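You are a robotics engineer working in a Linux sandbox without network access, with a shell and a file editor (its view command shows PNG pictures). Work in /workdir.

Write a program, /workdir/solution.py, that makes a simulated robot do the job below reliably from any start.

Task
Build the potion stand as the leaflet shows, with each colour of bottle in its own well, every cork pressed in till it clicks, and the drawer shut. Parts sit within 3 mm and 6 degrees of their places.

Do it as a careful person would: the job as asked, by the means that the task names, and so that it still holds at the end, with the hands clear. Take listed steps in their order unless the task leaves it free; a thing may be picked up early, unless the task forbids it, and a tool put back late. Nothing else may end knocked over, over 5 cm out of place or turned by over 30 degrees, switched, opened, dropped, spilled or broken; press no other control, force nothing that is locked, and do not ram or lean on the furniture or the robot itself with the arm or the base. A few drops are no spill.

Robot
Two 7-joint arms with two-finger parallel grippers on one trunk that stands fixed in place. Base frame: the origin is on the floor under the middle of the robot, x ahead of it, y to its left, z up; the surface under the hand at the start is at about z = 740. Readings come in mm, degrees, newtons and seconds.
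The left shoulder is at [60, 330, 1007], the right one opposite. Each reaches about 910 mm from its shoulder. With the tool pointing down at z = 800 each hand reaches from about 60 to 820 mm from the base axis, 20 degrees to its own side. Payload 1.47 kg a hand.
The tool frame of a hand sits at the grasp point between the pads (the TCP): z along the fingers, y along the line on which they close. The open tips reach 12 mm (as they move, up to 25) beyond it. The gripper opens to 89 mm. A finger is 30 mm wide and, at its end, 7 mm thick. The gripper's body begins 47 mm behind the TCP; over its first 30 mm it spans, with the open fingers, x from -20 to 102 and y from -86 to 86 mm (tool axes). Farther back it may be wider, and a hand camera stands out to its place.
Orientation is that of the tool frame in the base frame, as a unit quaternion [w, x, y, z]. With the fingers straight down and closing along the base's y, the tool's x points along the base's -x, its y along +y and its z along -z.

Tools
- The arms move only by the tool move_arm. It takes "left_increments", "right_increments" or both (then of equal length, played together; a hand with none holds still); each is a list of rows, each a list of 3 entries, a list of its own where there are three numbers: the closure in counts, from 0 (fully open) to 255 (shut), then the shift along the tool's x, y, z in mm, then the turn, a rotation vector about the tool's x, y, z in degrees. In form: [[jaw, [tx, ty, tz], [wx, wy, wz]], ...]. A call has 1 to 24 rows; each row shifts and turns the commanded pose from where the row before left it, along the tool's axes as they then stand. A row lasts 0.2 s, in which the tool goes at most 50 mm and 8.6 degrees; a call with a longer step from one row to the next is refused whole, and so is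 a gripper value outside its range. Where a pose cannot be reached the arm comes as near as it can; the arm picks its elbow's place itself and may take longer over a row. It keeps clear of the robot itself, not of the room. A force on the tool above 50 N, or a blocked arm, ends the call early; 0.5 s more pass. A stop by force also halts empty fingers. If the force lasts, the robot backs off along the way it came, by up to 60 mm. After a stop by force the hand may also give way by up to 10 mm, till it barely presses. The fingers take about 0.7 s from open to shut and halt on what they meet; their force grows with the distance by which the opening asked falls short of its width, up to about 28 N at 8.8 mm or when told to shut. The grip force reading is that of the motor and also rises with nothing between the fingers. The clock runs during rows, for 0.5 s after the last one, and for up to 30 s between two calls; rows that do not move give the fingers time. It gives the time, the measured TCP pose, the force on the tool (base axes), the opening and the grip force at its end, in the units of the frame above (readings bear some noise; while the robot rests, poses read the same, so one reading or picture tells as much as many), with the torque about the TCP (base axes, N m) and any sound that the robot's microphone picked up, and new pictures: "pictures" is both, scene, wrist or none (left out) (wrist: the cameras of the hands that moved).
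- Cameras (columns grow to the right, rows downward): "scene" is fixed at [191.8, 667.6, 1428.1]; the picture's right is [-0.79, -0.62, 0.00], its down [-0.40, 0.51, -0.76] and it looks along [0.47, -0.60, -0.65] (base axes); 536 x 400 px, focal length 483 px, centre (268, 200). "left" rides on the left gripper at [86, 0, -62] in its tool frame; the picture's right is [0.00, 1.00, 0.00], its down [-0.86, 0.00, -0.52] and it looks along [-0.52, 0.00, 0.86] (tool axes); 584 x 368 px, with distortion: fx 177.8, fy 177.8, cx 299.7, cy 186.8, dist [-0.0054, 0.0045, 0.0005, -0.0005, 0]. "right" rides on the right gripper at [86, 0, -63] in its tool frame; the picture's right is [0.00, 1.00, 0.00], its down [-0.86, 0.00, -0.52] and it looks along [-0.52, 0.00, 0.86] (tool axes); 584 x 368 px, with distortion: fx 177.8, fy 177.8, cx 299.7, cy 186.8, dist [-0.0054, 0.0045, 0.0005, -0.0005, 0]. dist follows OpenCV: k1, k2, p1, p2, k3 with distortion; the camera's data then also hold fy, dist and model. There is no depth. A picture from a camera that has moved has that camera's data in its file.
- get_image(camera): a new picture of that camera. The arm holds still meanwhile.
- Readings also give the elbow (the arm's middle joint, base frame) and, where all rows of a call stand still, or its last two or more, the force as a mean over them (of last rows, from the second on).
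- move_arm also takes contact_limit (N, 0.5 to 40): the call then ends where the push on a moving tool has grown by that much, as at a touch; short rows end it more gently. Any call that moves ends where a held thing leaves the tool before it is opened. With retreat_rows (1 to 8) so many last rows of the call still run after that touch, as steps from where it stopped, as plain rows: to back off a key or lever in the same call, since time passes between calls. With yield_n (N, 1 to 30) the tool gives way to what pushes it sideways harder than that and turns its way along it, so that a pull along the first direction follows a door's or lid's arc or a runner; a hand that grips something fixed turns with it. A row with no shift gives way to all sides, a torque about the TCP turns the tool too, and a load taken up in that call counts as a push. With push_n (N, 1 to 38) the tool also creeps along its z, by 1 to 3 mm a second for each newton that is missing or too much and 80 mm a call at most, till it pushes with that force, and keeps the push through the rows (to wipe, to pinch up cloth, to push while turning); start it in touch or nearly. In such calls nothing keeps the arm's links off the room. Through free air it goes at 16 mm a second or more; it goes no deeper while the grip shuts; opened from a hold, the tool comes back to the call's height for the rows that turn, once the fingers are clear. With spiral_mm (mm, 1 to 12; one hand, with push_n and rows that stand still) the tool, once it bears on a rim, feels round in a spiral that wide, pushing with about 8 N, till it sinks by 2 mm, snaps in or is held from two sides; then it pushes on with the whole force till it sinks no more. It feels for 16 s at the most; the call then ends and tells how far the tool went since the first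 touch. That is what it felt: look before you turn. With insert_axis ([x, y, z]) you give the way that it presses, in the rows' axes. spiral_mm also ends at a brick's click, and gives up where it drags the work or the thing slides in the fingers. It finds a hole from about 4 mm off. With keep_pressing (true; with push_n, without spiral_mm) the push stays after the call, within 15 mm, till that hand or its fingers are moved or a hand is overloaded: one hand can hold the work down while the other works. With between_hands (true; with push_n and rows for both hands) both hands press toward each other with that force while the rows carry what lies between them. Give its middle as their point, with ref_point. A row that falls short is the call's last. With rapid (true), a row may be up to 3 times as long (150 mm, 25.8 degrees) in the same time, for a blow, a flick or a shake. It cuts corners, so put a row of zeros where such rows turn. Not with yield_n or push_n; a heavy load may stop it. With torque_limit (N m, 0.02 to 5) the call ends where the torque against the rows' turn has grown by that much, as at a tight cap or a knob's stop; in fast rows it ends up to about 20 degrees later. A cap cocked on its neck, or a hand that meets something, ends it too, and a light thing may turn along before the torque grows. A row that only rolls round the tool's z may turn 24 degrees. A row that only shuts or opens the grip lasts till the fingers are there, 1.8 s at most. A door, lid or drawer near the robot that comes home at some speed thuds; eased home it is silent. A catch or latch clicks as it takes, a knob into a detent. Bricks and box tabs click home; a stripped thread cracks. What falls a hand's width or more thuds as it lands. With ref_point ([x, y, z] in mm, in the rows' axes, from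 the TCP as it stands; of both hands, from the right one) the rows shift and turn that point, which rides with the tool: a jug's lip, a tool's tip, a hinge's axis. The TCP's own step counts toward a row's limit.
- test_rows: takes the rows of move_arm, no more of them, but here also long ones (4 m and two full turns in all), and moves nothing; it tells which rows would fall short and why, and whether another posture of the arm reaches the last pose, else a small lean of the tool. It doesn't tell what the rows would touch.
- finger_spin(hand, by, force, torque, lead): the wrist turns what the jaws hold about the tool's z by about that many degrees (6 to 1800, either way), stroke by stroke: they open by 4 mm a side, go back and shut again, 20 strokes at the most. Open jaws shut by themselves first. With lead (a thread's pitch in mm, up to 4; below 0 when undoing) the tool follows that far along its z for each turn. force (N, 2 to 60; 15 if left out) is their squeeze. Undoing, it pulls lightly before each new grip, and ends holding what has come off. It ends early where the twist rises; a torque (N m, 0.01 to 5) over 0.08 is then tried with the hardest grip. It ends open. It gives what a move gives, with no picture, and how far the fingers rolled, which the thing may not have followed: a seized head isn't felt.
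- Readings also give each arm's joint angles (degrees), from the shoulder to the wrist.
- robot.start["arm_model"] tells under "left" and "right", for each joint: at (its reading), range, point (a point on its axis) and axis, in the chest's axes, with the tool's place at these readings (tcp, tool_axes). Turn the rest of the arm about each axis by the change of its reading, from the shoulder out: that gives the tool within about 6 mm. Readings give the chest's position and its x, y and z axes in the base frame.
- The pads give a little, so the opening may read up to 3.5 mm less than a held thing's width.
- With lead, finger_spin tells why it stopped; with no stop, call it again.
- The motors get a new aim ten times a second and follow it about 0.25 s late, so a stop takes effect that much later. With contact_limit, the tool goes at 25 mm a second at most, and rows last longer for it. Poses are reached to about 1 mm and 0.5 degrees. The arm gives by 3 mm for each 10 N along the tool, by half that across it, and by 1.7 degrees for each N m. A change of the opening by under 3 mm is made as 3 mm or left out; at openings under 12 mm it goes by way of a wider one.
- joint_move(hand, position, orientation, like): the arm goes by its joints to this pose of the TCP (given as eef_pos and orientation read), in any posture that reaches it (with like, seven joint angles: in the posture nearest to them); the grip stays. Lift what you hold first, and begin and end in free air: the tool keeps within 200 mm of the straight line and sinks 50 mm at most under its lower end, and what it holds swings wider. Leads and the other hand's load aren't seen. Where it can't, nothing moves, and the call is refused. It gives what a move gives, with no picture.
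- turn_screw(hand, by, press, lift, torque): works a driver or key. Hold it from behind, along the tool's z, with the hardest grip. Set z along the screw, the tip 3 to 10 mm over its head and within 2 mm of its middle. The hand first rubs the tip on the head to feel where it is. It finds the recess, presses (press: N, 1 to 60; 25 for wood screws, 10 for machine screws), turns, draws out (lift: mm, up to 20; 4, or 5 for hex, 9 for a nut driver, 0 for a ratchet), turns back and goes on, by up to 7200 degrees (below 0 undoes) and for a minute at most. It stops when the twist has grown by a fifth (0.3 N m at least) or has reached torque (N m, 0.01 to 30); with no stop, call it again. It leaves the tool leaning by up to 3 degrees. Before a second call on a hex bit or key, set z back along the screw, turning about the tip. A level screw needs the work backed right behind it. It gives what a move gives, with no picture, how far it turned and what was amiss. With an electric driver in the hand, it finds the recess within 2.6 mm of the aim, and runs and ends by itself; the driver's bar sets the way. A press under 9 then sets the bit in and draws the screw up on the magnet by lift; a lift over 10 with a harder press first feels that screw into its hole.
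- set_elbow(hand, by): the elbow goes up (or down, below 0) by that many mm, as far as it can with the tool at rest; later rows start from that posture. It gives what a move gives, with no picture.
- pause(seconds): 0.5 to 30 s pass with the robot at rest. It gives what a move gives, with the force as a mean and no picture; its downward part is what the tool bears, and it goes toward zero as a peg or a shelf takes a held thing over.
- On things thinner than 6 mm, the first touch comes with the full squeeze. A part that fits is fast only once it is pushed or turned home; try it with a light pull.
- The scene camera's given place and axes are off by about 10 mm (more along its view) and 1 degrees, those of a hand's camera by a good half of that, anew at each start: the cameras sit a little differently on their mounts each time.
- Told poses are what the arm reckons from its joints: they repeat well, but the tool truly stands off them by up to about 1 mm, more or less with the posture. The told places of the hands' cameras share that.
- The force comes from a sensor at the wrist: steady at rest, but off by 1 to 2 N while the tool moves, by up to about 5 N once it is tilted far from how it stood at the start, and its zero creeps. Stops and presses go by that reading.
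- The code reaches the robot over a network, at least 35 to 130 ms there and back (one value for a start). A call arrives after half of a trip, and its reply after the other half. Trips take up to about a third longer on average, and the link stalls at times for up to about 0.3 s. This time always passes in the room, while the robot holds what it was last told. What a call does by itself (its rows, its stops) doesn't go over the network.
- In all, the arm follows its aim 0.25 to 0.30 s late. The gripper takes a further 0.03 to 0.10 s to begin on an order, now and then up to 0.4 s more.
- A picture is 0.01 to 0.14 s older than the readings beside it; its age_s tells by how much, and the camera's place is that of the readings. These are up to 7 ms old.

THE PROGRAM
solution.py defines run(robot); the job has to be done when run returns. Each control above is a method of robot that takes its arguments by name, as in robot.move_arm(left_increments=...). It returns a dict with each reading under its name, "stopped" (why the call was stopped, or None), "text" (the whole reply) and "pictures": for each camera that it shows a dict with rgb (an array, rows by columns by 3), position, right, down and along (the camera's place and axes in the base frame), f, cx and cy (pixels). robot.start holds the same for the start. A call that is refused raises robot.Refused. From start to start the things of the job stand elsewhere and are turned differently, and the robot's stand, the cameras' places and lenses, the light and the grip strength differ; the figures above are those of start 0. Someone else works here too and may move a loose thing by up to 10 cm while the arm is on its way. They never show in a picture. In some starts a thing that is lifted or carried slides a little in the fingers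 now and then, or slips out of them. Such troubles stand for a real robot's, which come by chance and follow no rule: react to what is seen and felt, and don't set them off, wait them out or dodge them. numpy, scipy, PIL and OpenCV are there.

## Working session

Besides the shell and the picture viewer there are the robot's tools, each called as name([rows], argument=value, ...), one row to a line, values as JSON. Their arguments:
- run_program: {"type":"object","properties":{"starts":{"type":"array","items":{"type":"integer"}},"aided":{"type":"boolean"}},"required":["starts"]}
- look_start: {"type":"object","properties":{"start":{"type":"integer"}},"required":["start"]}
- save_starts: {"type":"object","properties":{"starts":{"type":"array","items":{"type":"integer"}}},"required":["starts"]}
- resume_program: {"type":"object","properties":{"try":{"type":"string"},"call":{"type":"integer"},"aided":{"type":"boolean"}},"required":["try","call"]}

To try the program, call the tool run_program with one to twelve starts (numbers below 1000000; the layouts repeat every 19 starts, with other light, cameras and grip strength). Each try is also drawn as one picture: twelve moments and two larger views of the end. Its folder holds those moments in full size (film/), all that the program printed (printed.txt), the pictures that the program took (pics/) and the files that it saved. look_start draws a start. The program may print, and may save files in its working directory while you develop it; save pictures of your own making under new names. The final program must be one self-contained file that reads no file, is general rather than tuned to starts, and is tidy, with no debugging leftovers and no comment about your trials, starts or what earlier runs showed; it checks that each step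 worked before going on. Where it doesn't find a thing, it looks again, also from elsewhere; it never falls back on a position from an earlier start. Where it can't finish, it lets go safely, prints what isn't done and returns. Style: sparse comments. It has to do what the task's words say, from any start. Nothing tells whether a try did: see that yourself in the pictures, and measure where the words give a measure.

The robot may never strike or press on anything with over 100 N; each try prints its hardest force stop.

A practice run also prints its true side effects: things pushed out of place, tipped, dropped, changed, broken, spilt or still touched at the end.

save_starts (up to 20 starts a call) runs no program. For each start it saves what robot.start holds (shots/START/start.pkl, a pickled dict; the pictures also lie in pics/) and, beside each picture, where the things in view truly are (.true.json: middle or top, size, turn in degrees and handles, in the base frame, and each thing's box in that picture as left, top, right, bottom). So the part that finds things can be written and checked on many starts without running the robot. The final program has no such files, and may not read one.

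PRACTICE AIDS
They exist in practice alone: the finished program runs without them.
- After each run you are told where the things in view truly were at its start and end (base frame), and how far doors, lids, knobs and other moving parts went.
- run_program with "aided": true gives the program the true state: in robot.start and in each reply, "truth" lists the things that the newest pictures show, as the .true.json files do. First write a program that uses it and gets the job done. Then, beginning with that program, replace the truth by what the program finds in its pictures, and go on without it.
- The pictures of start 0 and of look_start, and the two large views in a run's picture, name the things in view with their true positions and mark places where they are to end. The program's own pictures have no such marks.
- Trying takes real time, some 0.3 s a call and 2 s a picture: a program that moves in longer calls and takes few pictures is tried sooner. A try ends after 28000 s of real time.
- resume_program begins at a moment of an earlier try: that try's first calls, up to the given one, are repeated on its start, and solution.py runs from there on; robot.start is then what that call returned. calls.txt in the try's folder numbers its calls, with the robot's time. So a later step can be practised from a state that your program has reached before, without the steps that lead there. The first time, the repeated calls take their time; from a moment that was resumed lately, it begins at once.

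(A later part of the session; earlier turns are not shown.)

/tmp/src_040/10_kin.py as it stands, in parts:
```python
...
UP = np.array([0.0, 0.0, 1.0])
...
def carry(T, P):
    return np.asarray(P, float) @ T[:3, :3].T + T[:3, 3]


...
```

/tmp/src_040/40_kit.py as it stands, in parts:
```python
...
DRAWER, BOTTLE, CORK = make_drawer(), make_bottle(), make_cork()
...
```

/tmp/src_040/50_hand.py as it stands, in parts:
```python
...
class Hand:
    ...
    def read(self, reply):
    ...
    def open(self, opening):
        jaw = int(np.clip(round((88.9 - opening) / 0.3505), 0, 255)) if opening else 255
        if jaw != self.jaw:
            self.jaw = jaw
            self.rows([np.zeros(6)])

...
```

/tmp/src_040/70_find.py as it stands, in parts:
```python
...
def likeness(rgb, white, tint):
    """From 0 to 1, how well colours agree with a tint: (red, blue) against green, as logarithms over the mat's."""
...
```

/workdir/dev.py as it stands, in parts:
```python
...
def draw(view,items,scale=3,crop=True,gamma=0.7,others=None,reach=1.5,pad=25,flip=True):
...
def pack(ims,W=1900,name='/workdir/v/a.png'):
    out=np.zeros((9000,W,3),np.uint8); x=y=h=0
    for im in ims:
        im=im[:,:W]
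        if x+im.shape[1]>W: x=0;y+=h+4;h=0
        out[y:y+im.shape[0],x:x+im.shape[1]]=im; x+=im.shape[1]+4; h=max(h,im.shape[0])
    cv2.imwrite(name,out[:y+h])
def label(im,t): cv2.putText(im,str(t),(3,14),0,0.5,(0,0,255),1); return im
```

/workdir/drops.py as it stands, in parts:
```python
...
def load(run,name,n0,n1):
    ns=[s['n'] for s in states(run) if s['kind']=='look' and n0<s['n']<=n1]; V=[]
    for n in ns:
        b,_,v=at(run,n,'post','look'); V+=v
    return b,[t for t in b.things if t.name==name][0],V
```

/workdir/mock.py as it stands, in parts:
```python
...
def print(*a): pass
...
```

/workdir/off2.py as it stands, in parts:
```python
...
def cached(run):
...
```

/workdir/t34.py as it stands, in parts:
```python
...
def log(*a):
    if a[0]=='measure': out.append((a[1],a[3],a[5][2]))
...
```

```bash
cd /workdir && cat > t93.py <<'EOF'
exec(open('d.py').read())
D=[d for f in sorted(glob.glob('/tmp/ds/c_*.pkl')) for d in pickle.load(open(f,'rb'))]
print(len(D),'missed',[(d['run'],d['truth']['name'],d['truth']['centre']) for d in D if d.get('missed')])
D=[d for d in D if d.get('C')]
def right(d,T):
    t=d['truth']
    if t['name']=='cork':
        a=np.radians(t['yaw']); ax=-np.array([np.cos(a),np.sin(a),0]) if t['tilt']>60 else UP
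        return T[:3,2]@ax>np.cos(np.radians(25)) and np.linalg.norm(carry(T,(0,0,2.2))-t['centre'])<7
    return abs(T[2,2]-np.cos(np.radians(t['tilt'])))<.3 and np.linalg.norm(carry(T,(0,0,23))-t['centre'])<7
def feats(d,c):
    iou=[0,0]; ev=[0,0]; evc=[0,0]
    for rgb,ins,hid,white in c['reg']:
        rgb=np.float32(rgb); ok=~hid
        like=likeness(rgb,white,d['tint'])[ok]; m=ins[ok]
        iou[0]+=(like*m).sum(); iou[1]+=np.maximum(like,m).sum()
        L=np.log(np.maximum(rgb[ok],0)+6); ch=L[:,::2]-L[:,1:2]
        for acc,X in ((ev,np.c_[ch,0.3*L[:,1]]),(evc,ch)):
            if 0<m.sum()<len(m):
                acc[0]+=m.mean()*(1-m.mean())*((X[m].mean(0)-X[~m].mean(0))**2).sum()/X.var(0).sum()
            acc[1]+=1
    c.update(iou=iou[0]/(iou[1]+1e-9),ev=ev[0]/ev[1],evc=evc[0]/evc[1],ok=right(d,c['pose'])); del c['reg']
for d in D:
    for c in d['C']: feats(d,c)
    d['found_ok']=right(d,d['found'])
pickle.dump(D,open('/tmp/ds/feat.pkl','wb'))
EOF
cat > t94.py <<'EOF'
import pickle,numpy as np
D=pickle.load(open('/tmp/ds/feat.pkl','rb'))
for name,wood in (('cork',False),('cork',True),('potion bottle',False),('potion bottle',True)):
    E=[d for d in D if d['truth']['name']==name and d['wood']==wood]
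    print(name,'wood' if wood else 'mat',len(E),'found wrong',sum(not d['found_ok'] for d in E),'none right in 5/9',sum(not any(c['ok'] for c in d['C'][:5]) for d in E),sum(not any(c['ok'] for c in d['C']) for d in E))
    for n in 5,9:
      for nm,f in dict(support=lambda c:c['support'],low=lambda c:c['support']-.004*c['low']**2,iou=lambda c:c['iou'],ev=lambda c:c['ev'],evc=lambda c:c['evc'],
                     s_iou=lambda c:c['support']+c['iou'],s_ev=lambda c:c['support']+c['ev'],s_evc=lambda c:c['support']+c['evc'],s_evc_low=lambda c:c['support']+c['evc']-.004*c['low']**2).items():
        bad=[d for d in E if not max(d['C'][:n],key=f)['ok']]
        mg=np.sort([max(f(c) for c in d['C'][:n] if c['ok'])-max([f(c) for c in d['C'][:n] if not c['ok']],default=-1) for d in E if any(c['ok'] for c in d['C'][:n])])
        print('  ',n,nm.ljust(10),len(bad),mg[:8].round(2),np.median(mg).round(2),[d['run'][9:] for d in bad][:8])
EOF
python t93.py && python t94.py
```

```text
 711 missed [('029_start42', 'cork', [700.0, 404.0, 747.0]), ('039_start96', 'cork', [354.0, 263.0, 747.0]), ('040_start102', 'cork', [433.0, 231.0, 747.0])]
cork mat 261 found wrong 118 none right in 5/9 98 54
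   5 support    118 [-0.35 -0.3  -0.29 -0.28 -0.26 -0.25 -0.25 -0.25] 0.14 ['41', '41', '41', '41', '42', '42', '42', '43']
   5 low        118 [-0.37 -0.33 -0.32 -0.29 -0.29 -0.27 -0.27 -0.27] 0.15 ['41', '41', '41', '41', '42', '42', '42', '43']
   5 iou        117 [-0.33 -0.31 -0.28 -0.27 -0.27 -0.25 -0.25 -0.25] 0.17 ['41', '41', '41', '41', '42', '42', '42', '43']
   5 ev         117 [-0.42 -0.39 -0.36 -0.34 -0.33 -0.32 -0.32 -0.32] 0.18 ['41', '41', '41', '41', '42', '42', '42', '43']
   5 evc        117 [-0.45 -0.43 -0.39 -0.38 -0.36 -0.35 -0.35 -0.35] 0.2 ['41', '41', '41', '41', '42', '42', '42', '43']
   5 s_iou      117 [-0.59 -0.57 -0.56 -0.56 -0.56 -0.53 -0.49 -0.48] 0.35 ['41', '41', '41', '41', '42', '42', '42', '43']
   5 s_ev       118 [-0.67 -0.65 -0.64 -0.64 -0.62 -0.59 -0.56 -0.55] 0.38 ['41', '41', '41', '41', '42', '42', '42', '43']
   5 s_evc      118 [-0.7  -0.68 -0.68 -0.67 -0.65 -0.63 -0.59 -0.58] 0.41 ['41', '41', '41', '41', '42', '42', '42', '43']
   5 s_evc_low  118 [-0.72 -0.71 -0.69 -0.69 -0.67 -0.65 -0.64 -0.62] 0.43 ['41', '41', '41', '41', '42', '42', '42', '43']
   9 support    119 [-0.31 -0.3  -0.3  -0.29 -0.29 -0.29 -0.28 -0.28] 0.11 ['41', '41', '41', '41', '42', '42', '42', '43']
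   9 low        119 [-0.33 -0.33 -0.32 -0.31 -0.31 -0.29 -0.29 -0.29] 0.11 ['41', '41', '41', '41', '42', '42', '42', '43']
   9 iou        115 [-0.5  -0.42 -0.39 -0.35 -0.32 -0.32 -0.32 -0.32] 0.12 ['41', '41', '41', '41', '42', '42', '42', '43']
   9 ev         116 [-0.56 -0.52 -0.49 -0.43 -0.41 -0.4  -0.39 -0.39] 0.13 ['41', '41', '41', '41', '42', '42', '42', '43']
   9 evc        116 [-0.66 -0.58 -0.57 -0.49 -0.45 -0.44 -0.43 -0.43] 0.14 ['41', '41', '41', '41', '42', '42', '42', '43']
   9 s_iou      118 [-0.78 -0.67 -0.63 -0.59 -0.58 -0.58 -0.57 -0.57] 0.31 ['41', '41', '41', '41', '42', '42', '42', '43']
   9 s_ev       119 [-0.85 -0.8  -0.72 -0.65 -0.65 -0.65 -0.65 -0.64] 0.33 ['41', '41', '41', '41', '42', '42', '42', '43']
   9 s_evc      119 [-0.95 -0.87 -0.79 -0.71 -0.71 -0.69 -0.69 -0.68] 0.35 ['41', '41', '41', '41', '42', '42', '42', '43']
   9 s_evc_low  119 [-0.99 -0.87 -0.81 -0.72 -0.71 -0.71 -0.71 -0.71] 0.36 ['41', '41', '41', '41', '42', '42', '42', '43']
cork wood 52 found wrong 29 none right in 5/9 22 12
   5 support    31 [-0.22 -0.22 -0.2  -0.19 -0.16 -0.16 -0.13 -0.12] 0.12 ['38', '38', '43', '44', '51', '51', '57', '57']
   5 low        31 [-0.24 -0.23 -0.21 -0.21 -0.18 -0.17 -0.16 -0.14] 0.13 ['38', '38', '43', '44', '51', '51', '57', '57']
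   5 iou        35 [-0.07 -0.05 -0.04 -0.03 -0.03 -0.03 -0.03 -0.02] 0.0 ['38', '44', '45', '47', '51', '51', '53', '57']
   5 ev         33 [-0.1  -0.1  -0.07 -0.07 -0.06 -0.04 -0.03 -0.02] 0.07 ['38', '38', '43', '44', '51', '51', '57', '57']
   5 evc        31 [-0.36 -0.15 -0.13 -0.09 -0.03 -0.03 -0.02 -0.01] 0.1 ['38', '38', '43', '44', '51', '51', '57', '57']
   5 s_iou      31 [-0.24 -0.22 -0.21 -0.17 -0.16 -0.16 -0.15 -0.12] 0.12 ['38', '38', '43', '44', '51', '51', '57', '57']
   5 s_ev       31 [-0.32 -0.25 -0.24 -0.22 -0.21 -0.21 -0.18 -0.16] 0.21 ['38', '38', '43', '44', '51', '51', '57', '57']
   5 s_evc      31 [-0.56 -0.37 -0.25 -0.24 -0.24 -0.22 -0.18 -0.17] 0.25 ['38', '38', '43', '44', '51', '51', '57', '57']
   5 s_evc_low  31 [-0.57 -0.38 -0.28 -0.27 -0.25 -0.23 -0.18 -0.17] 0.3 ['38', '38', '43', '44', '51', '51', '57', '57']
   9 support    30 [-0.3  -0.25 -0.25 -0.23 -0.23 -0.22 -0.22 -0.21] 0.05 ['38', '38', '43', '44', '51', '51', '57', '57']
   9 low        30 [-0.31 -0.28 -0.24 -0.24 -0.24 -0.23 -0.23 -0.22] 0.07 ['38', '38', '43', '44', '51', '51', '57', '57']
   9 iou        39 [-0.07 -0.06 -0.05 -0.05 -0.04 -0.04 -0.04 -0.04] -0.02 ['38', '44', '45', '47', '51', '51', '53', '57']
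   9 ev         32 [-0.14 -0.12 -0.11 -0.1  -0.1  -0.1  -0.09 -0.08] 0.0 ['38', '38', '43', '44', '51', '51', '57', '57']
   9 evc        30 [-0.36 -0.25 -0.17 -0.16 -0.15 -0.15 -0.13 -0.13] 0.06 ['38', '38', '43', '44', '51', '51', '57', '57']
   9 s_iou      30 [-0.34 -0.27 -0.26 -0.26 -0.24 -0.23 -0.23 -0.23] 0.06 ['38', '38', '43', '44', '51', '51', '57', '57']
   9 s_ev       30 [-0.37 -0.37 -0.36 -0.34 -0.32 -0.3  -0.28 -0.28] 0.12 ['38', '38', '43', '44', '51', '51', '57', '57']
   9 s_evc      30 [-0.56 -0.55 -0.4  -0.38 -0.37 -0.36 -0.35 -0.31] 0.17 ['38', '38', '43', '44', '51', '51', '57', '57']
   9 s_evc_low  30 [-0.57 -0.56 -0.4  -0.38 -0.38 -0.36 -0.35 -0.33] 0.18 ['38', '38', '43', '44', '51', '51', '57', '57']
potion bottle mat 312 found wrong 0 none right in 5/9 0 0
   5 support    0 [0.24 0.25 0.3  0.31 0.31 0.31 0.31 0.32] 0.43 []
   5 low        0 [0.24 0.26 0.31 0.31 0.31 0.32 0.32 0.32] 0.44 []
   5 iou        2 [-0.02 -0.01  0.02  0.02  0.02  0.02  0.02  0.02] 0.12 ['58', '66']
   5 ev         0 [0.02 0.04 0.04 0.05 0.05 0.05 0.06 0.06] 0.19 []
   5 evc        0 [0.03 0.04 0.05 0.05 0.06 0.06 0.06 0.06] 0.2 []
   5 s_iou      0 [0.3  0.31 0.37 0.38 0.38 0.38 0.38 0.39] 0.56 []
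   5 s_ev       0 [0.36 0.36 0.4  0.41 0.42 0.42 0.42 0.42] 0.62 []
   5 s_evc      0 [0.36 0.37 0.39 0.42 0.42 0.42 0.42 0.43] 0.63 []
   5 s_evc_low  0 [0.37 0.37 0.39 0.42 0.42 0.42 0.42 0.43] 0.64 []
   9 support    0 [0.24 0.25 0.28 0.29 0.31 0.31 0.31 0.31] 0.43 []
   9 low        0 [0.24 0.26 0.29 0.31 0.31 0.31 0.32 0.32] 0.43 []
   9 iou        2 [-0.02 -0.01  0.02  0.02  0.02  0.02  0.02  0.02] 0.11 ['58', '66']
   9 ev         0 [0.02 0.04 0.04 0.04 0.05 0.05 0.05 0.05] 0.17 []
   9 evc        0 [0.03 0.04 0.04 0.05 0.05 0.06 0.06 0.06] 0.18 []
   9 s_iou      0 [0.3  0.31 0.37 0.38 0.38 0.38 0.38 0.39] 0.56 []
   9 s_ev       0 [0.36 0.36 0.4  0.41 0.42 0.42 0.42 0.42] 0.61 []
   9 s_evc      0 [0.36 0.37 0.39 0.42 0.42 0.42 0.42 0.43] 0.62 []
   9 s_evc_low  0 [0.37 0.37 0.39 0.42 0.42 0.42 0.42 0.43] 0.63 []
potion bottle wood 83 found wrong 0 none right in 5/9 0 0
   5 support    0 [0.09 0.11 0.11 0.14 0.14 0.15 0.15 0.15] 0.22 []
   5 low        0 [0.09 0.11 0.11 0.14 0.14 0.15 0.16 0.16] 0.22 []
   5 iou        2 [-0.01 -0.    0.    0.    0.01  0.01  0.01  0.01] 0.04 ['48', '86']
   5 ev         8 [-0.03 -0.02 -0.01 -0.01 -0.01 -0.01 -0.   -0.  ] 0.07 ['41', '50', '57', '78', '79', '98', '107', '117']
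   5 evc        7 [-0.03 -0.01 -0.01 -0.01 -0.01 -0.01 -0.    0.  ] 0.07 ['41', '50', '57', '78', '79', '98', '107']
   5 s_iou      0 [0.1  0.16 0.17 0.17 0.18 0.18 0.18 0.18] 0.26 []
   5 s_ev       0 [0.09 0.14 0.17 0.17 0.17 0.18 0.19 0.2 ] 0.29 []
   5 s_evc      0 [0.09 0.14 0.17 0.17 0.18 0.18 0.19 0.2 ] 0.29 []
   5 s_evc_low  0 [0.09 0.15 0.17 0.18 0.18 0.19 0.19 0.2 ] 0.29 []
   9 support    0 [0.09 0.11 0.11 0.14 0.14 0.15 0.15 0.15] 0.22 []
   9 low        0 [0.09 0.11 0.11 0.14 0.14 0.15 0.16 0.16] 0.22 []
   9 iou        2 [-0.01 -0.    0.    0.    0.01  0.01  0.01  0.01] 0.04 ['48', '86']
   9 ev         8 [-0.03 -0.02 -0.01 -0.01 -0.01 -0.01 -0.   -0.  ] 0.07 ['41', '50', '57', '78', '79', '98', '107', '117']
   9 evc        7 [-0.03 -0.01 -0.01 -0.01 -0.01 -0.01 -0.    0.  ] 0.07 ['41', '50', '57', '78', '79', '98', '107']
   9 s_iou      0 [0.1  0.16 0.17 0.17 0.18 0.18 0.18 0.18] 0.26 []
   9 s_ev       0 [0.09 0.14 0.17 0.17 0.17 0.18 0.19 0.2 ] 0.29 []
   9 s_evc      0 [0.09 0.14 0.17 0.17 0.18 0.18 0.19 0.2 ] 0.29 []
   9 s_evc_low  0 [0.09 0.15 0.17 0.18 0.18 0.19 0.19 0.2 ] 0.29 []
```

```bash
cd /workdir && cat > t95.py <<'EOF'
import pickle,numpy as np,collections
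D=pickle.load(open('/tmp/ds/feat.pkl','rb'))
E=[d for d in D if d['truth']['name']=='cork']
G=collections.defaultdict(list)
for d in E:
    t=d['truth']; a=np.radians(t['yaw']); d['ax']=np.array([np.cos(a),np.sin(a),0])
    G[(int(d['run'][9:])%19,round(t['yaw']))].append(d)
print(len(G),collections.Counter(map(len,G.values())), collections.Counter(d['truth']['tilt'] for d in E))
print(np.histogram([d['found'][:3,2]@d['ax'] for d in E],[-1.1,-.95,-.9,-.5,.5,.9,.95,1.1])[0])
for k,g in G.items():
    s=[round(float(d['found'][:3,2]@d['ax']),2) for d in g]
    if max(s)-min(s)>.1 or min(map(abs,s))<.9: print(k,s,[d['run'][9:] for d in g],g[0]['wood'])
    sign=np.sign(np.median(s)) or 1
    for d in g:
        ok=lambda T:sign*T[:3,2]@d['ax']>np.cos(np.radians(25)) and np.linalg.norm(T[:3,3]+2.2*T[:3,2]-d['truth']['centre'])<7
        d['found_ok']=ok(d['found'])
        for c in d['C']: c['ok']=ok(c['pose'])
pickle.dump(D,open('/tmp/ds/feat.pkl','wb'))
EOF
python t95.py; python t94.py | head -38
```

```text
76 Counter({4: 55, 5: 15, 3: 6}) Counter({90: 304, 97: 5, 180: 4})
[158  10  14 131   0   0   0]
(0, 108) [-0.05, 0.02, 0.02, 0.0, -0.01] ['38', '57', '76', '95', '114'] True
(0, 38) [0.4, 0.43, 0.42, 0.48, 0.42] ['38', '57', '76', '95', '114'] True
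(2, 61) [-1.0, -1.0, -1.0, -1.0, 0.03] ['40', '59', '78', '97', '116'] False
(3, -2) [-0.02, -0.0, -0.01, 0.01, 0.0] ['41', '60', '79', '98', '117'] False
(3, 16) [-0.03, -0.01, -0.01, 0.03, 0.03] ['41', '60', '79', '98', '117'] False
(3, 90) [-0.02, -0.01, -0.0, -0.0, 0.01] ['41', '60', '79', '98', '117'] False
(3, -42) [0.01, 0.02, 0.0, 0.01, 0.01] ['41', '60', '79', '98', '117'] False
(4, -61) [-0.01, -0.02, -0.01, 0.0] ['42', '61', '80', '99'] False
(4, -66) [0.01, 0.08, -0.01, 0.01] ['42', '61', '80', '99'] False
(4, -17) [0.01, -0.01, -0.01, -0.0] ['42', '61', '80', '99'] False
(5, 35) [0.03, 0.03, 0.02, 0.01] ['43', '62', '81', '100'] False
(5, -14) [0.03, 0.03, 0.03, 0.01] ['43', '62', '81', '100'] False
(5, -85) [-0.03, 0.04, 0.01, -0.02] ['43', '62', '81', '100'] False
(5, 69) [0.06, 0.04, 0.05, 0.03] ['43', '62', '81', '100'] True
(6, -160) [0.02, -0.0, 0.02, 0.0] ['44', '63', '82', '101'] True
(7, -28) [-0.46, -0.69, -0.69, -0.46] ['45', '64', '83', '102'] False
(7, -2) [-0.59, -0.59, -0.62, -0.62] ['45', '64', '83', '102'] False
(10, -83) [-0.0, 0.03, 0.01, -0.04] ['48', '67', '86', '105'] False
(10, 26) [-0.02, -0.05, -0.03, -0.07] ['48', '67', '86', '105'] False
(10, -73) [0.02, 0.02, 0.0, 0.04] ['48', '67', '86', '105'] False
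(10, -48) [0.02, 0.01, 0.02, 0.02] ['48', '67', '86', '105'] False
(11, 158) [-0.91, -0.87, -0.89, -0.9] ['49', '68', '87', '106'] False
(12, -74) [0.0, -0.02, 0.02, -0.04] ['50', '69', '88', '107'] False
(12, -11) [-0.04, -0.0, -0.0, -0.01] ['50', '69', '88', '107'] False
(12, -83) [0.02, 0.0, 0.01, -0.01] ['50', '69', '88', '107'] False
(12, -35) [-0.03, -0.01, 0.0, 0.01] ['50', '69', '88', '107'] False
(13, 151) [0.01, 0.07, 0.0, -0.06] ['51', '70', '89', '108'] True
(13, -18) [-0.06, -0.02, -0.07, -0.02] ['51', '70', '89', '108'] True
(15, 70) [0.02, 0.03, 0.01, 0.03] ['53', '72', '91', '110'] False
(16, 109) [-0.03, 0.0, 0.01, -0.02] ['54', '73', '92', '111'] False
(16, 59) [0.0, 0.03, 0.01, -0.01] ['54', '73', '92', '111'] False
(16, 35) [-0.0, -0.02, -0.02, -0.0] ['54', '73', '92', '111'] False
(16, 88) [0.01, 0.02, 0.01, 0.04] ['54', '73', '92', '111'] False
(4, 59) [-0.03, -0.01, 0.0] ['61', '80', '99'] True
(14, -12) [-0.44, -0.4, -0.4] ['71', '90', '109'] False
(14, 10) [-0.78, -0.8, -0.81] ['71', '90', '109'] False
(14, 8) [-0.74, -0.79, -0.76] ['71', '90', '109'] False
cork mat 261 found wrong 118 none right in 5/9 107 58
   5 support    118 [-0.25 -0.24 -0.23 -0.21 -0.21 -0.21 -0.18 -0.18] 0.14 ['41', '41', '41', '41', '42', '42', '42', '43']
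   5 low        118 [-0.29 -0.27 -0.26 -0.25 -0.24 -0.23 -0.23 -0.2 ] 0.15 ['41', '41', '41', '41', '42', '42', '42', '43']
   5 iou        117 [-0.33 -0.31 -0.27 -0.17 -0.16 -0.11 -0.05 -0.04] 0.17 ['41', '41', '41', '41', '42', '42', '42', '43']
   5 ev         117 [-0.42 -0.39 -0.33 -0.27 -0.26 -0.18 -0.1  -0.08] 0.18 ['41', '41', '41', '41', '42', '42', '42', '43']
   5 evc        117 [-0.45 -0.43 -0.35 -0.3  -0.3  -0.2  -0.12 -0.08] 0.2 ['41', '41', '41', '41', '42', '42', '42', '43']
   5 s_iou      117 [-0.56 -0.56 -0.49 -0.4  -0.35 -0.31 -0.23 -0.22] 0.36 ['41', '41', '41', '41', '42', '42', '42', '43']
   5 s_ev       118 [-0.65 -0.64 -0.55 -0.51 -0.44 -0.38 -0.27 -0.26] 0.39 ['41', '41', '41', '41', '42', '42', '42', '43']
   5 s_evc      118 [-0.68 -0.68 -0.56 -0.53 -0.48 -0.4  -0.29 -0.27] 0.41 ['41', '41', '41', '41', '42', '42', '42', '43']
   5 s_evc_low  118 [-0.69 -0.69 -0.64 -0.55 -0.5  -0.43 -0.31 -0.31] 0.43 ['41', '41', '41', '41', '42', '42', '42', '43']
   9 support    119 [-0.38 -0.35 -0.34 -0.34 -0.31 -0.29 -0.29 -0.29] 0.11 ['41', '41', '41', '41', '42', '42', '42', '43']
   9 low        119 [-0.38 -0.36 -0.35 -0.34 -0.33 -0.31 -0.3  -0.3 ] 0.11 ['41', '41', '41', '41', '42', '42', '42', '43']
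   9 iou        114 [-0.5  -0.39 -0.36 -0.35 -0.33 -0.33 -0.33 -0.32] 0.12 ['41', '41', '41', '41', '42', '42', '42', '43']
   9 ev         116 [-0.56 -0.52 -0.45 -0.43 -0.42 -0.42 -0.42 -0.41] 0.13 ['41', '41', '41', '41', '42', '42', '42', '43']
   9 evc        116 [-0.66 -0.58 -0.49 -0.49 -0.47 -0.46 -0.46 -0.46] 0.14 ['41', '41', '41', '41', '42', '42', '42', '43']
   9 s_iou      118 [-0.78 -0.69 -0.67 -0.66 -0.63 -0.63 -0.62 -0.61] 0.31 ['41', '41', '41', '41', '42', '42', '42', '43']
   9 s_ev       119 [-0.85 -0.8  -0.79 -0.76 -0.71 -0.7  -0.7  -0.69] 0.33 ['41', '41', '41', '41', '42', '42', '42', '43']
   9 s_evc      119 [-0.95 -0.87 -0.83 -0.8  -0.77 -0.75 -0.74 -0.73] 0.35 ['41', '41', '41', '41', '42', '42', '42', '43']
   9 s_evc_low  119 [-0.99 -0.87 -0.83 -0.8  -0.79 -0.76 -0.76 -0.74] 0.37 ['41', '41', '41', '41', '42', '42', '42', '43']
cork wood 52 found wrong 29 none right in 5/9 21 10
   5 support    31 [-0.24 -0.22 -0.21 -0.2  -0.19 -0.19 -0.18 -0.13] 0.12 ['38', '38', '43', '44', '51', '51', '57', '57']
   5 low        31 [-0.24 -0.22 -0.21 -0.21 -0.2  -0.2  -0.19 -0.18] 0.13 ['38', '38', '43', '44', '51', '51', '57', '57']
   5 iou        39 [-0.07 -0.05 -0.04 -0.04 -0.03 -0.03 -0.03 -0.03] -0.01 ['38', '38', '43', '44', '45', '47', '51', '51']
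   5 ev         33 [-0.14 -0.12 -0.11 -0.1  -0.1  -0.1  -0.07 -0.07] 0.07 ['38', '38', '43', '44', '51', '51', '57', '57']
   5 evc        31 [-0.36 -0.15 -0.14 -0.14 -0.13 -0.12 -0.09 -0.09] 0.09 ['38', '38', '43', '44', '51', '51', '57', '57']
   5 s_iou      31 [-0.24 -0.23 -0.23 -0.22 -0.21 -0.2  -0.19 -0.17] 0.11 ['38', '38', '43', '44', '51', '51', '57', '57']
   5 s_ev       31 [-0.35 -0.34 -0.33 -0.3  -0.29 -0.25 -0.21 -0.21] 0.2 ['38', '38', '43', '44', '51', '51', '57', '57']
   5 s_evc      31 [-0.56 -0.37 -0.36 -0.33 -0.33 -0.31 -0.24 -0.24] 0.24 ['38', '38', '43', '44', '51', '51', '57', '57']
   5 s_evc_low  31 [-0.57 -0.36 -0.36 -0.34 -0.34 -0.32 -0.28 -0.25] 0.29 ['38', '38', '43', '44', '51', '51', '57', '57']
   9 support    30 [-0.3  -0.25 -0.24 -0.24 -0.23 -0.22 -0.22 -0.21] 0.04 ['38', '38', '43', '44', '51', '51', '57', '57']
   9 low        30 [-0.31 -0.24 -0.24 -0.24 -0.22 -0.22 -0.22 -0.21] 0.05 ['38', '38', '43', '44', '51', '51', '57', '57']
   9 iou        37 [-0.07 -0.06 -0.05 -0.04 -0.04 -0.04 -0.04 -0.04] -0.01 ['38', '38', '43', '44', '45', '47', '51', '53']
   9 ev         32 [-0.2  -0.18 -0.15 -0.14 -0.12 -0.12 -0.12 -0.11] -0.02 ['38', '38', '43', '44', '51', '51', '57', '57']
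   9 evc        30 [-0.36 -0.25 -0.22 -0.22 -0.22 -0.16 -0.15 -0.15] 0.05 ['38', '38', '43', '44', '51', '51', '57', '57']
   9 s_iou      30 [-0.34 -0.28 -0.27 -0.26 -0.24 -0.24 -0.23 -0.23] 0.04 ['38', '38', '43', '44', '51', '51', '57', '57']
   9 s_ev       30 [-0.44 -0.4  -0.37 -0.37 -0.37 -0.36 -0.35 -0.34] 0.07 ['38', '38', '43', '44', '51', '51', '57', '57']
   9 s_evc      30 [-0.56 -0.55 -0.47 -0.45 -0.43 -0.4  -0.38 -0.37] 0.16 ['38', '38', '43', '44', '51', '51', '57', '57']
   9 s_evc_low  30 [-0.57 -0.56 -0.47 -0.46 -0.43 -0.4  -0.37 -0.36] 0.17 ['38', '38', '43', '44', '51', '51', '57', '57']
```

```bash
cd /workdir && cat > t95.py <<'EOF'
import pickle,numpy as np,collections
D=pickle.load(open('/tmp/ds/feat.pkl','rb'))
G=collections.defaultdict(list)
for d in D:
    if d['truth']['name']=='cork': G[(int(d['run'][9:])%19,round(d['truth']['yaw']))].append(d)
for k,g in G.items():
    A=np.array([d['found'][:3,2] for d in g]); ax=A[(A@A.T).sum(1).argmax()]
    if (A@ax).min()<.95: print(k,(A@ax).round(2),[d['run'][9:] for d in g],g[0]['wood'])
    for d in g:
        ok=lambda T:T[:3,2]@ax>np.cos(np.radians(25)) and np.linalg.norm(T[:3,3]+2.2*T[:3,2]-d['truth']['centre'])<7
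        d['found_ok']=ok(d['found']); d['ax']=ax
        for c in d['C']: c['ok']=ok(c['pose'])
pickle.dump(D,open('/tmp/ds/feat.pkl','wb'))
for nm in 'cork','potion bottle':
  L=[max(d['C'][:5],key=lambda c:c['support']) for d in D if d['truth']['name']==nm]
  print(nm,'low of right fits',np.percentile([c['low'] for c in L if c['ok']],[0,1,10,50,90,99,100]).round(1))
EOF
python t95.py; python t94.py | head -38
```

```text
(2, 61) [ 1.    1.    1.    1.   -0.05] ['40', '59', '78', '97', '116'] False
(7, -28) [ 1.   -0.33 -0.33  1.  ] ['45', '64', '83', '102'] False
cork low of right fits [-2.1 -1.4 -0.9 -0.4  0.4  0.9  1.5]
potion bottle low of right fits [-1.3 -1.  -0.2  0.1  0.5  1.1  1.9]
cork mat 261 found wrong 3 none right in 5/9 1 1
   5 support    1 [0.01 0.03 0.04 0.04 0.04 0.05 0.05 0.05] 0.14 ['64']
   5 low        1 [0.03 0.04 0.05 0.05 0.05 0.05 0.05 0.06] 0.15 ['64']
   5 iou        2 [-0.01  0.    0.01  0.02  0.03  0.03  0.03  0.03] 0.17 ['42', '64']
   5 ev         1 [0.01 0.01 0.02 0.04 0.04 0.04 0.04 0.04] 0.18 ['64']
   5 evc        1 [0.01 0.01 0.04 0.04 0.04 0.04 0.04 0.05] 0.2 ['64']
   5 s_iou      1 [0.11 0.11 0.12 0.13 0.13 0.13 0.13 0.14] 0.35 ['64']
   5 s_ev       1 [0.12 0.12 0.13 0.13 0.14 0.14 0.14 0.15] 0.4 ['64']
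   5 s_evc      1 [0.12 0.13 0.14 0.14 0.14 0.14 0.15 0.16] 0.42 ['64']
   5 s_evc_low  1 [0.12 0.13 0.14 0.14 0.14 0.14 0.15 0.16] 0.43 ['64']
   9 support    1 [0.01 0.03 0.03 0.04 0.04 0.04 0.04 0.05] 0.13 ['64']
   9 low        1 [0.03 0.03 0.04 0.04 0.05 0.05 0.05 0.05] 0.13 ['64']
   9 iou        5 [-0.03 -0.01 -0.   -0.    0.    0.01  0.01  0.01] 0.14 ['42', '62', '64', '81', '99']
   9 ev         2 [-0.02  0.01  0.02  0.02  0.02  0.02  0.02  0.03] 0.16 ['42', '64']
   9 evc        2 [-0.02  0.01  0.02  0.02  0.03  0.03  0.03  0.04] 0.18 ['42', '64']
   9 s_iou      1 [0.05 0.11 0.11 0.11 0.12 0.13 0.13 0.13] 0.34 ['64']
   9 s_ev       1 [0.06 0.12 0.12 0.13 0.13 0.13 0.14 0.14] 0.37 ['64']
   9 s_evc      1 [0.07 0.12 0.13 0.13 0.14 0.14 0.14 0.15] 0.4 ['64']
   9 s_evc_low  1 [0.07 0.12 0.13 0.14 0.14 0.14 0.14 0.15] 0.41 ['64']
cork wood 52 found wrong 0 none right in 5/9 1 0
   5 support    2 [-0.04  0.06  0.07  0.07  0.08  0.09  0.09  0.09] 0.13 ['72', '83']
   5 low        2 [-0.07  0.06  0.07  0.08  0.09  0.09  0.09  0.1 ] 0.14 ['72', '83']
   5 iou        20 [-0.07 -0.06 -0.05 -0.05 -0.04 -0.04 -0.03 -0.03] 0.0 ['38', '43', '44', '45', '47', '51', '53', '58']
   5 ev         5 [-0.07 -0.04 -0.03 -0.01  0.01  0.01  0.02  0.02] 0.07 ['58', '62', '72', '77', '91']
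   5 evc        3 [-0.02 -0.01  0.01  0.02  0.03  0.03  0.03  0.04] 0.09 ['62', '72', '83']
   5 s_iou      2 [-0.06  0.06  0.06  0.08  0.08  0.09  0.09  0.1 ] 0.15 ['72', '83']
   5 s_ev       2 [-0.03  0.09  0.13  0.13  0.14  0.14  0.15  0.15] 0.21 ['72', '83']
   5 s_evc      2 [-0.03  0.14  0.14  0.15  0.15  0.16  0.16  0.16] 0.24 ['72', '83']
   5 s_evc_low  2 [-0.05  0.15  0.16  0.16  0.16  0.17  0.17  0.17] 0.26 ['72', '83']
   9 support    1 [-0.04  0.04  0.04  0.05  0.06  0.06  0.07  0.07] 0.12 ['83']
   9 low        1 [-0.07  0.04  0.05  0.06  0.07  0.07  0.08  0.08] 0.12 ['83']
   9 iou        25 [-0.07 -0.06 -0.05 -0.05 -0.05 -0.05 -0.04 -0.04] 0.0 ['38', '43', '44', '45', '47', '51', '53', '57']
   9 ev         5 [-0.1  -0.07 -0.03 -0.02 -0.01  0.01  0.01  0.01] 0.05 ['57', '58', '62', '77', '91']
   9 evc        3 [-0.02 -0.01 -0.    0.01  0.01  0.02  0.03  0.03] 0.09 ['57', '62', '83']
   9 s_iou      1 [-0.06  0.01  0.06  0.06  0.06  0.06  0.07  0.08] 0.13 ['83']
   9 s_ev       1 [-0.03  0.02  0.12  0.12  0.13  0.13  0.14  0.14] 0.19 ['83']
   9 s_evc      1 [-0.03  0.14  0.14  0.14  0.15  0.15  0.16  0.16] 0.23 ['83']
   9 s_evc_low  1 [-0.05  0.14  0.15  0.16  0.16  0.16  0.17  0.17] 0.24 ['83']
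```

```bash
cd /workdir && cat > t96.py <<'EOF'
exec(open('d.py').read()); exec(open('off2.py').read())
D=pickle.load(open('/tmp/ds/feat.pkl','rb')); ims=[]
for d in D:
    if d['truth']['name']!='cork': continue
    best=max(d['C'][:5],key=lambda c:c['support']+c['evc'])
    if not best['ok'] or not d['found_ok'] or (d['truth']['yaw']==-28 and d['run'][9:] in('45','102')):
        print(d['run'],d['truth']['centre'],d['truth']['tilt'],'wood',d['wood'],'p',d['p'],'found',d['found'][:3,3],d['found'][:3,2],d['found_ok'])
        for c in d['C'][:9]: print('    ',c['pose'][:3,3],c['pose'][:3,2],*[f'{k} {c[k]:.2f}' for k in('sc','support','seen','low','evc')],c['ok'])
        b,V=cached(d['run'])
        ims+=[label(draw(v,[(CORK,best['pose'])],6,pad=16),f"{d['run'][9:]} {v.nm}") for v in V if v.nm in d['views']]
pack(ims,1300)
EOF
python t96.py
```

```text
 029_start45 [753.0, 43.0, 753.0] 90 wood False p [753.    45.5  746.21] found [753.07  40.08 754.1 ] [ 0.02  1.   -0.04] True
      [752.26  46.58 758.27] [ 0.03  0.07 -1.  ] sc 0.34 support 0.52 seen 97.32 low -1.06 evc 0.51 False
      [753.36  40.05 754.14] [-0.07  1.    0.02] sc 0.34 support 0.64 seen 79.03 low 0.92 evc 0.83 True
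      [753.04  40.02 754.18] [ 0.01  1.   -0.04] sc 0.34 support 0.66 seen 82.22 low 0.46 evc 0.83 True
      [751.41  46.26 748.75] [-0.01 -0.05  1.  ] sc 0.33 support 0.52 seen 72.32 low -5.90 evc 0.52 False
      [757.21  49.78 753.07] [-0.91 -0.4  -0.01] sc 0.33 support 0.59 seen 72.34 low -0.33 evc 0.48 False
      [755.52  49.62 753.51] [-0.39 -0.92  0.05] sc 0.32 support 0.50 seen 72.72 low 0.30 evc 0.73 False
      [755.44  49.15 752.81] [-0.39 -0.92  0.08] sc 0.32 support 0.50 seen 72.57 low -0.40 evc 0.73 False
      [757.12  50.32 752.85] [-0.89 -0.46 -0.02] sc 0.32 support 0.60 seen 72.58 low -0.59 evc 0.46 False
      [754.55  40.7  752.48] [ 0.15  0.99 -0.05] sc 0.31 support 0.63 seen 85.17 low -1.38 evc 0.81 True
 032_start64 [753.0, 43.0, 753.0] 90 wood False p [755.5   45.5  746.46] found [756.57  48.78 753.96] [-0.95 -0.32  0.05] False
      [756.82  48.78 753.81] [-0.95 -0.3   0.06] sc 0.35 support 0.59 seen 38.53 low 0.37 evc 0.50 False
      [757.41  47.96 753.47] [-0.99 -0.16 -0.  ] sc 0.31 support 0.51 seen 38.18 low -0.00 evc 0.48 False
      [756.48  48.81 753.6 ] [-0.89 -0.45  0.01] sc 0.31 support 0.48 seen 38.68 low 0.14 evc 0.53 False
      [745.42  43.22 753.18] [-0.01  0.01  1.  ] sc 0.30 support 0.45 seen 39.39 low -1.56 evc 0.46 False
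      [755.27  46.53 753.73] [-0.56 -0.82  0.06] sc 0.30 support 0.54 seen 39.43 low 0.27 evc 0.71 False
      [755.95  54.26 754.02] [-0.3   0.95  0.02] sc 0.30 support 0.58 seen 39.30 low 0.55 evc 0.03 False
      [751.48  46.31 759.18] [ 0.02  0.06 -1.  ] sc 0.29 support 0.47 seen 51.19 low -0.32 evc 0.46 False
      [747.33  44.52 753.99] [ 0.26 -0.96 -0.02] sc 0.29 support 0.49 seen 44.08 low 0.31 evc 0.39 False
      [755.25  46.74 753.61] [-0.48 -0.88  0.02] sc 0.28 support 0.51 seen 39.53 low 0.14 evc 0.72 False
 033_start72 [335.0, 197.0, 747.0] 90 wood True p [337.5  184.5  739.98] found [335.26 199.7  747.25] [ 0.01 -1.   -0.04] True
      [335.17 187.21 746.06] [-0.14  0.99 -0.03] sc 0.33 support 0.44 seen 165.97 low -1.25 evc 0.55 False
      [334.99 192.91 752.05] [-0.07 -0.04 -1.  ] sc 0.32 support 0.41 seen 184.01 low -1.08 evc 0.65 False
      [335.24 187.2  746.82] [0.   1.   0.04] sc 0.32 support 0.47 seen 164.77 low -0.16 evc 0.59 False
      [340.67 191.59 746.46] [-0.98 -0.1   0.14] sc 0.29 support 0.37 seen 138.86 low -0.49 evc 0.45 False
      [337.23 187.79 748.16] [0.02 0.02 1.  ] sc 0.28 support 0.38 seen 143.96 low -0.16 evc 0.48 False
      [329.61 192.23 746.33] [ 1.   -0.03 -0.03] sc 0.27 support 0.39 seen 131.52 low -0.98 evc 0.52 False
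      [334.61 198.86 746.53] [ 0.05 -1.    0.04] sc 0.26 support 0.52 seen 145.53 low -0.47 evc 0.72 True
      [340.78 190.56 746.71] [-0.95  0.31  0.02] sc 0.24 support 0.34 seen 153.00 low -0.29 evc 0.49 False
      [340.5  195.53 745.07] [-0.96 -0.27  0.05] sc 0.23 support 0.42 seen 149.04 low -1.92 evc 0.50 False
 034_start83 [433.0, 231.0, 747.0] 90 wood True p [445.5  226.   740.61] found [430.58 232.78 747.23] [ 0.89 -0.44 -0.06] True
      [434.84 230.31 752.33] [ 0.01 -0.03 -1.  ] sc 0.33 support 0.36 seen 170.83 low -1.10 evc 0.65 False
      [441.68 227.15 746.34] [-0.88  0.47  0.05] sc 0.31 support 0.48 seen 164.61 low -1.26 evc 0.62 False
      [432.75 233.72 744.81] [ 0.82 -0.56  0.12] sc 0.30 support 0.43 seen 136.03 low -2.76 evc 0.63 True
      [441.85 226.81 746.61] [-0.86  0.52  0.03] sc 0.29 support 0.46 seen 163.11 low -1.01 evc 0.61 False
      [433.02 230.35 745.63] [ 0.95 -0.3   0.08] sc 0.28 support 0.41 seen 135.03 low -1.97 evc 0.60 True
      [439.69 227.31 747.59] [ 0.07 -0.07  1.  ] sc 0.27 support 0.35 seen 128.72 low -1.62 evc 0.59 False
      [439.23 235.37 746.01] [-0.37 -0.93 -0.04] sc 0.27 support 0.42 seen 150.31 low -2.17 evc 0.48 False
      [433.67 224.96 745.27] [0.57 0.82 0.01] sc 0.27 support 0.45 seen 140.22 low -2.35 evc 0.60 False
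      [439.6  235.18 745.3 ] [-0.46 -0.89 -0.01] sc 0.27 support 0.41 seen 148.77 low -2.46 evc 0.47 False
 034_start83 [753.0, 43.0, 753.0] 90 wood False p [755.5   43.   746.61] found [757.93  48.34 753.56] [-0.95 -0.32  0.02] False
      [757.89  48.66 753.41] [-0.94 -0.34  0.03] sc 0.34 support 0.53 seen 63.37 low -0.20 evc 0.51 False
      [758.56  47.7  753.23] [-0.98 -0.18 -0.01] sc 0.32 support 0.51 seen 62.81 low -0.49 evc 0.50 False
      [747.3   45.53 753.13] [-0.09  0.    1.  ] sc 0.32 support 0.51 seen 64.94 low -2.04 evc 0.49 False
      [753.    47.48 755.73] [-0.88 -0.47 -0.  ] sc 0.30 support 0.44 seen 63.87 low 2.07 evc 0.51 False
      [755.06  40.57 753.04] [-0.11  0.99  0.03] sc 0.29 support 0.56 seen 68.46 low -0.57 evc 0.80 True
      [753.29  46.44 759.54] [-0.02  0.04 -1.  ] sc 0.29 support 0.48 seen 82.54 low 0.03 evc 0.48 False
      [754.61  45.22 754.65] [-0.43 -0.9  -0.08] sc 0.28 support 0.53 seen 68.56 low -0.01 evc 0.67 False
      [755.18  40.57 752.76] [-0.23  0.97 -0.  ] sc 0.28 support 0.51 seen 69.29 low -0.92 evc 0.77 True
      [745.97  46.77 752.77] [1.   0.04 0.01] sc 0.27 support 0.50 seen 82.21 low -0.84 evc 0.39 False
 040_start102 [753.0, 43.0, 753.0] 90 wood False p [755.5   45.5  745.84] found [754.01  39.67 752.87] [ 0.01  1.   -0.01] True
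      [748.84  43.63 750.19] [-0.   -0.01  1.  ] sc 0.32 support 0.36 seen 82.29 low -3.88 evc 0.44 False
      [753.76  45.78 758.14] [-0.02  0.04 -1.  ] sc 0.32 support 0.44 seen 105.40 low -0.64 evc 0.61 False
      [753.87  39.54 753.05] [ 0.    1.   -0.01] sc 0.32 support 0.54 seen 98.04 low 0.13 evc 0.82 True
      [756.43  50.43 751.79] [-0.41 -0.91  0.02] sc 0.32 support 0.41 seen 84.78 low -1.05 evc 0.67 False
      [758.68  48.27 752.21] [-0.95 -0.32 -0.04] sc 0.32 support 0.45 seen 85.29 low -1.12 evc 0.56 False
      [758.4   43.37 752.58] [-0.99  0.15 -0.05] sc 0.31 support 0.48 seen 86.23 low -0.86 evc 0.55 False
      [755.98  48.52 752.45] [-0.37 -0.93  0.02] sc 0.31 support 0.46 seen 82.57 low -0.39 evc 0.72 False
      [755.68  38.73 752.28] [ 0.51  0.86 -0.04] sc 0.31 support 0.40 seen 109.40 low -1.12 evc 0.51 False
      [754.25  39.58 753.24] [-0.09  1.   -0.  ] sc 0.31 support 0.51 seen 95.61 low 0.38 evc 0.82 True
 041_start116 [501.0, 169.0, 753.0] 90 wood False p [501.  166.5 746. ] found [497.48 165.96 747.14] [0.01 0.03 1.  ] False
      [497.97 165.54 757.47] [ 0.05  0.02 -1.  ] sc 0.39 support 0.44 seen 137.61 low -1.48 evc 0.63 False
      [497.24 165.8  747.43] [0.02 0.04 1.  ] sc 0.38 support 0.59 seen 87.47 low -6.99 evc 0.60 False
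      [500.9  169.9  753.73] [-0.5  -0.87  0.02] sc 0.35 support 0.60 seen 106.77 low 0.70 evc 0.83 True
      [502.43 160.67 751.49] [-0.72  0.69 -0.04] sc 0.32 support 0.52 seen 101.12 low -1.99 evc 0.48 False
      [501.2  170.01 753.62] [-0.52 -0.85  0.02] sc 0.32 support 0.57 seen 103.99 low 0.59 evc 0.84 True
      [501.24 169.75 753.01] [-0.46 -0.89 -0.01] sc 0.31 support 0.58 seen 109.14 low -0.14 evc 0.83 True
      [503.8  162.6  750.75] [-0.92  0.38 -0.01] sc 0.30 support 0.54 seen 95.88 low -2.43 evc 0.48 False
      [500.19 165.19 750.47] [ 0.3   0.95 -0.05] sc 0.29 support 0.41 seen 105.11 low -3.18 evc 0.69 False
      [501.94 160.57 751.91] [-0.69  0.72 -0.03] sc 0.29 support 0.49 seen 101.61 low -1.41 evc 0.49 False
```

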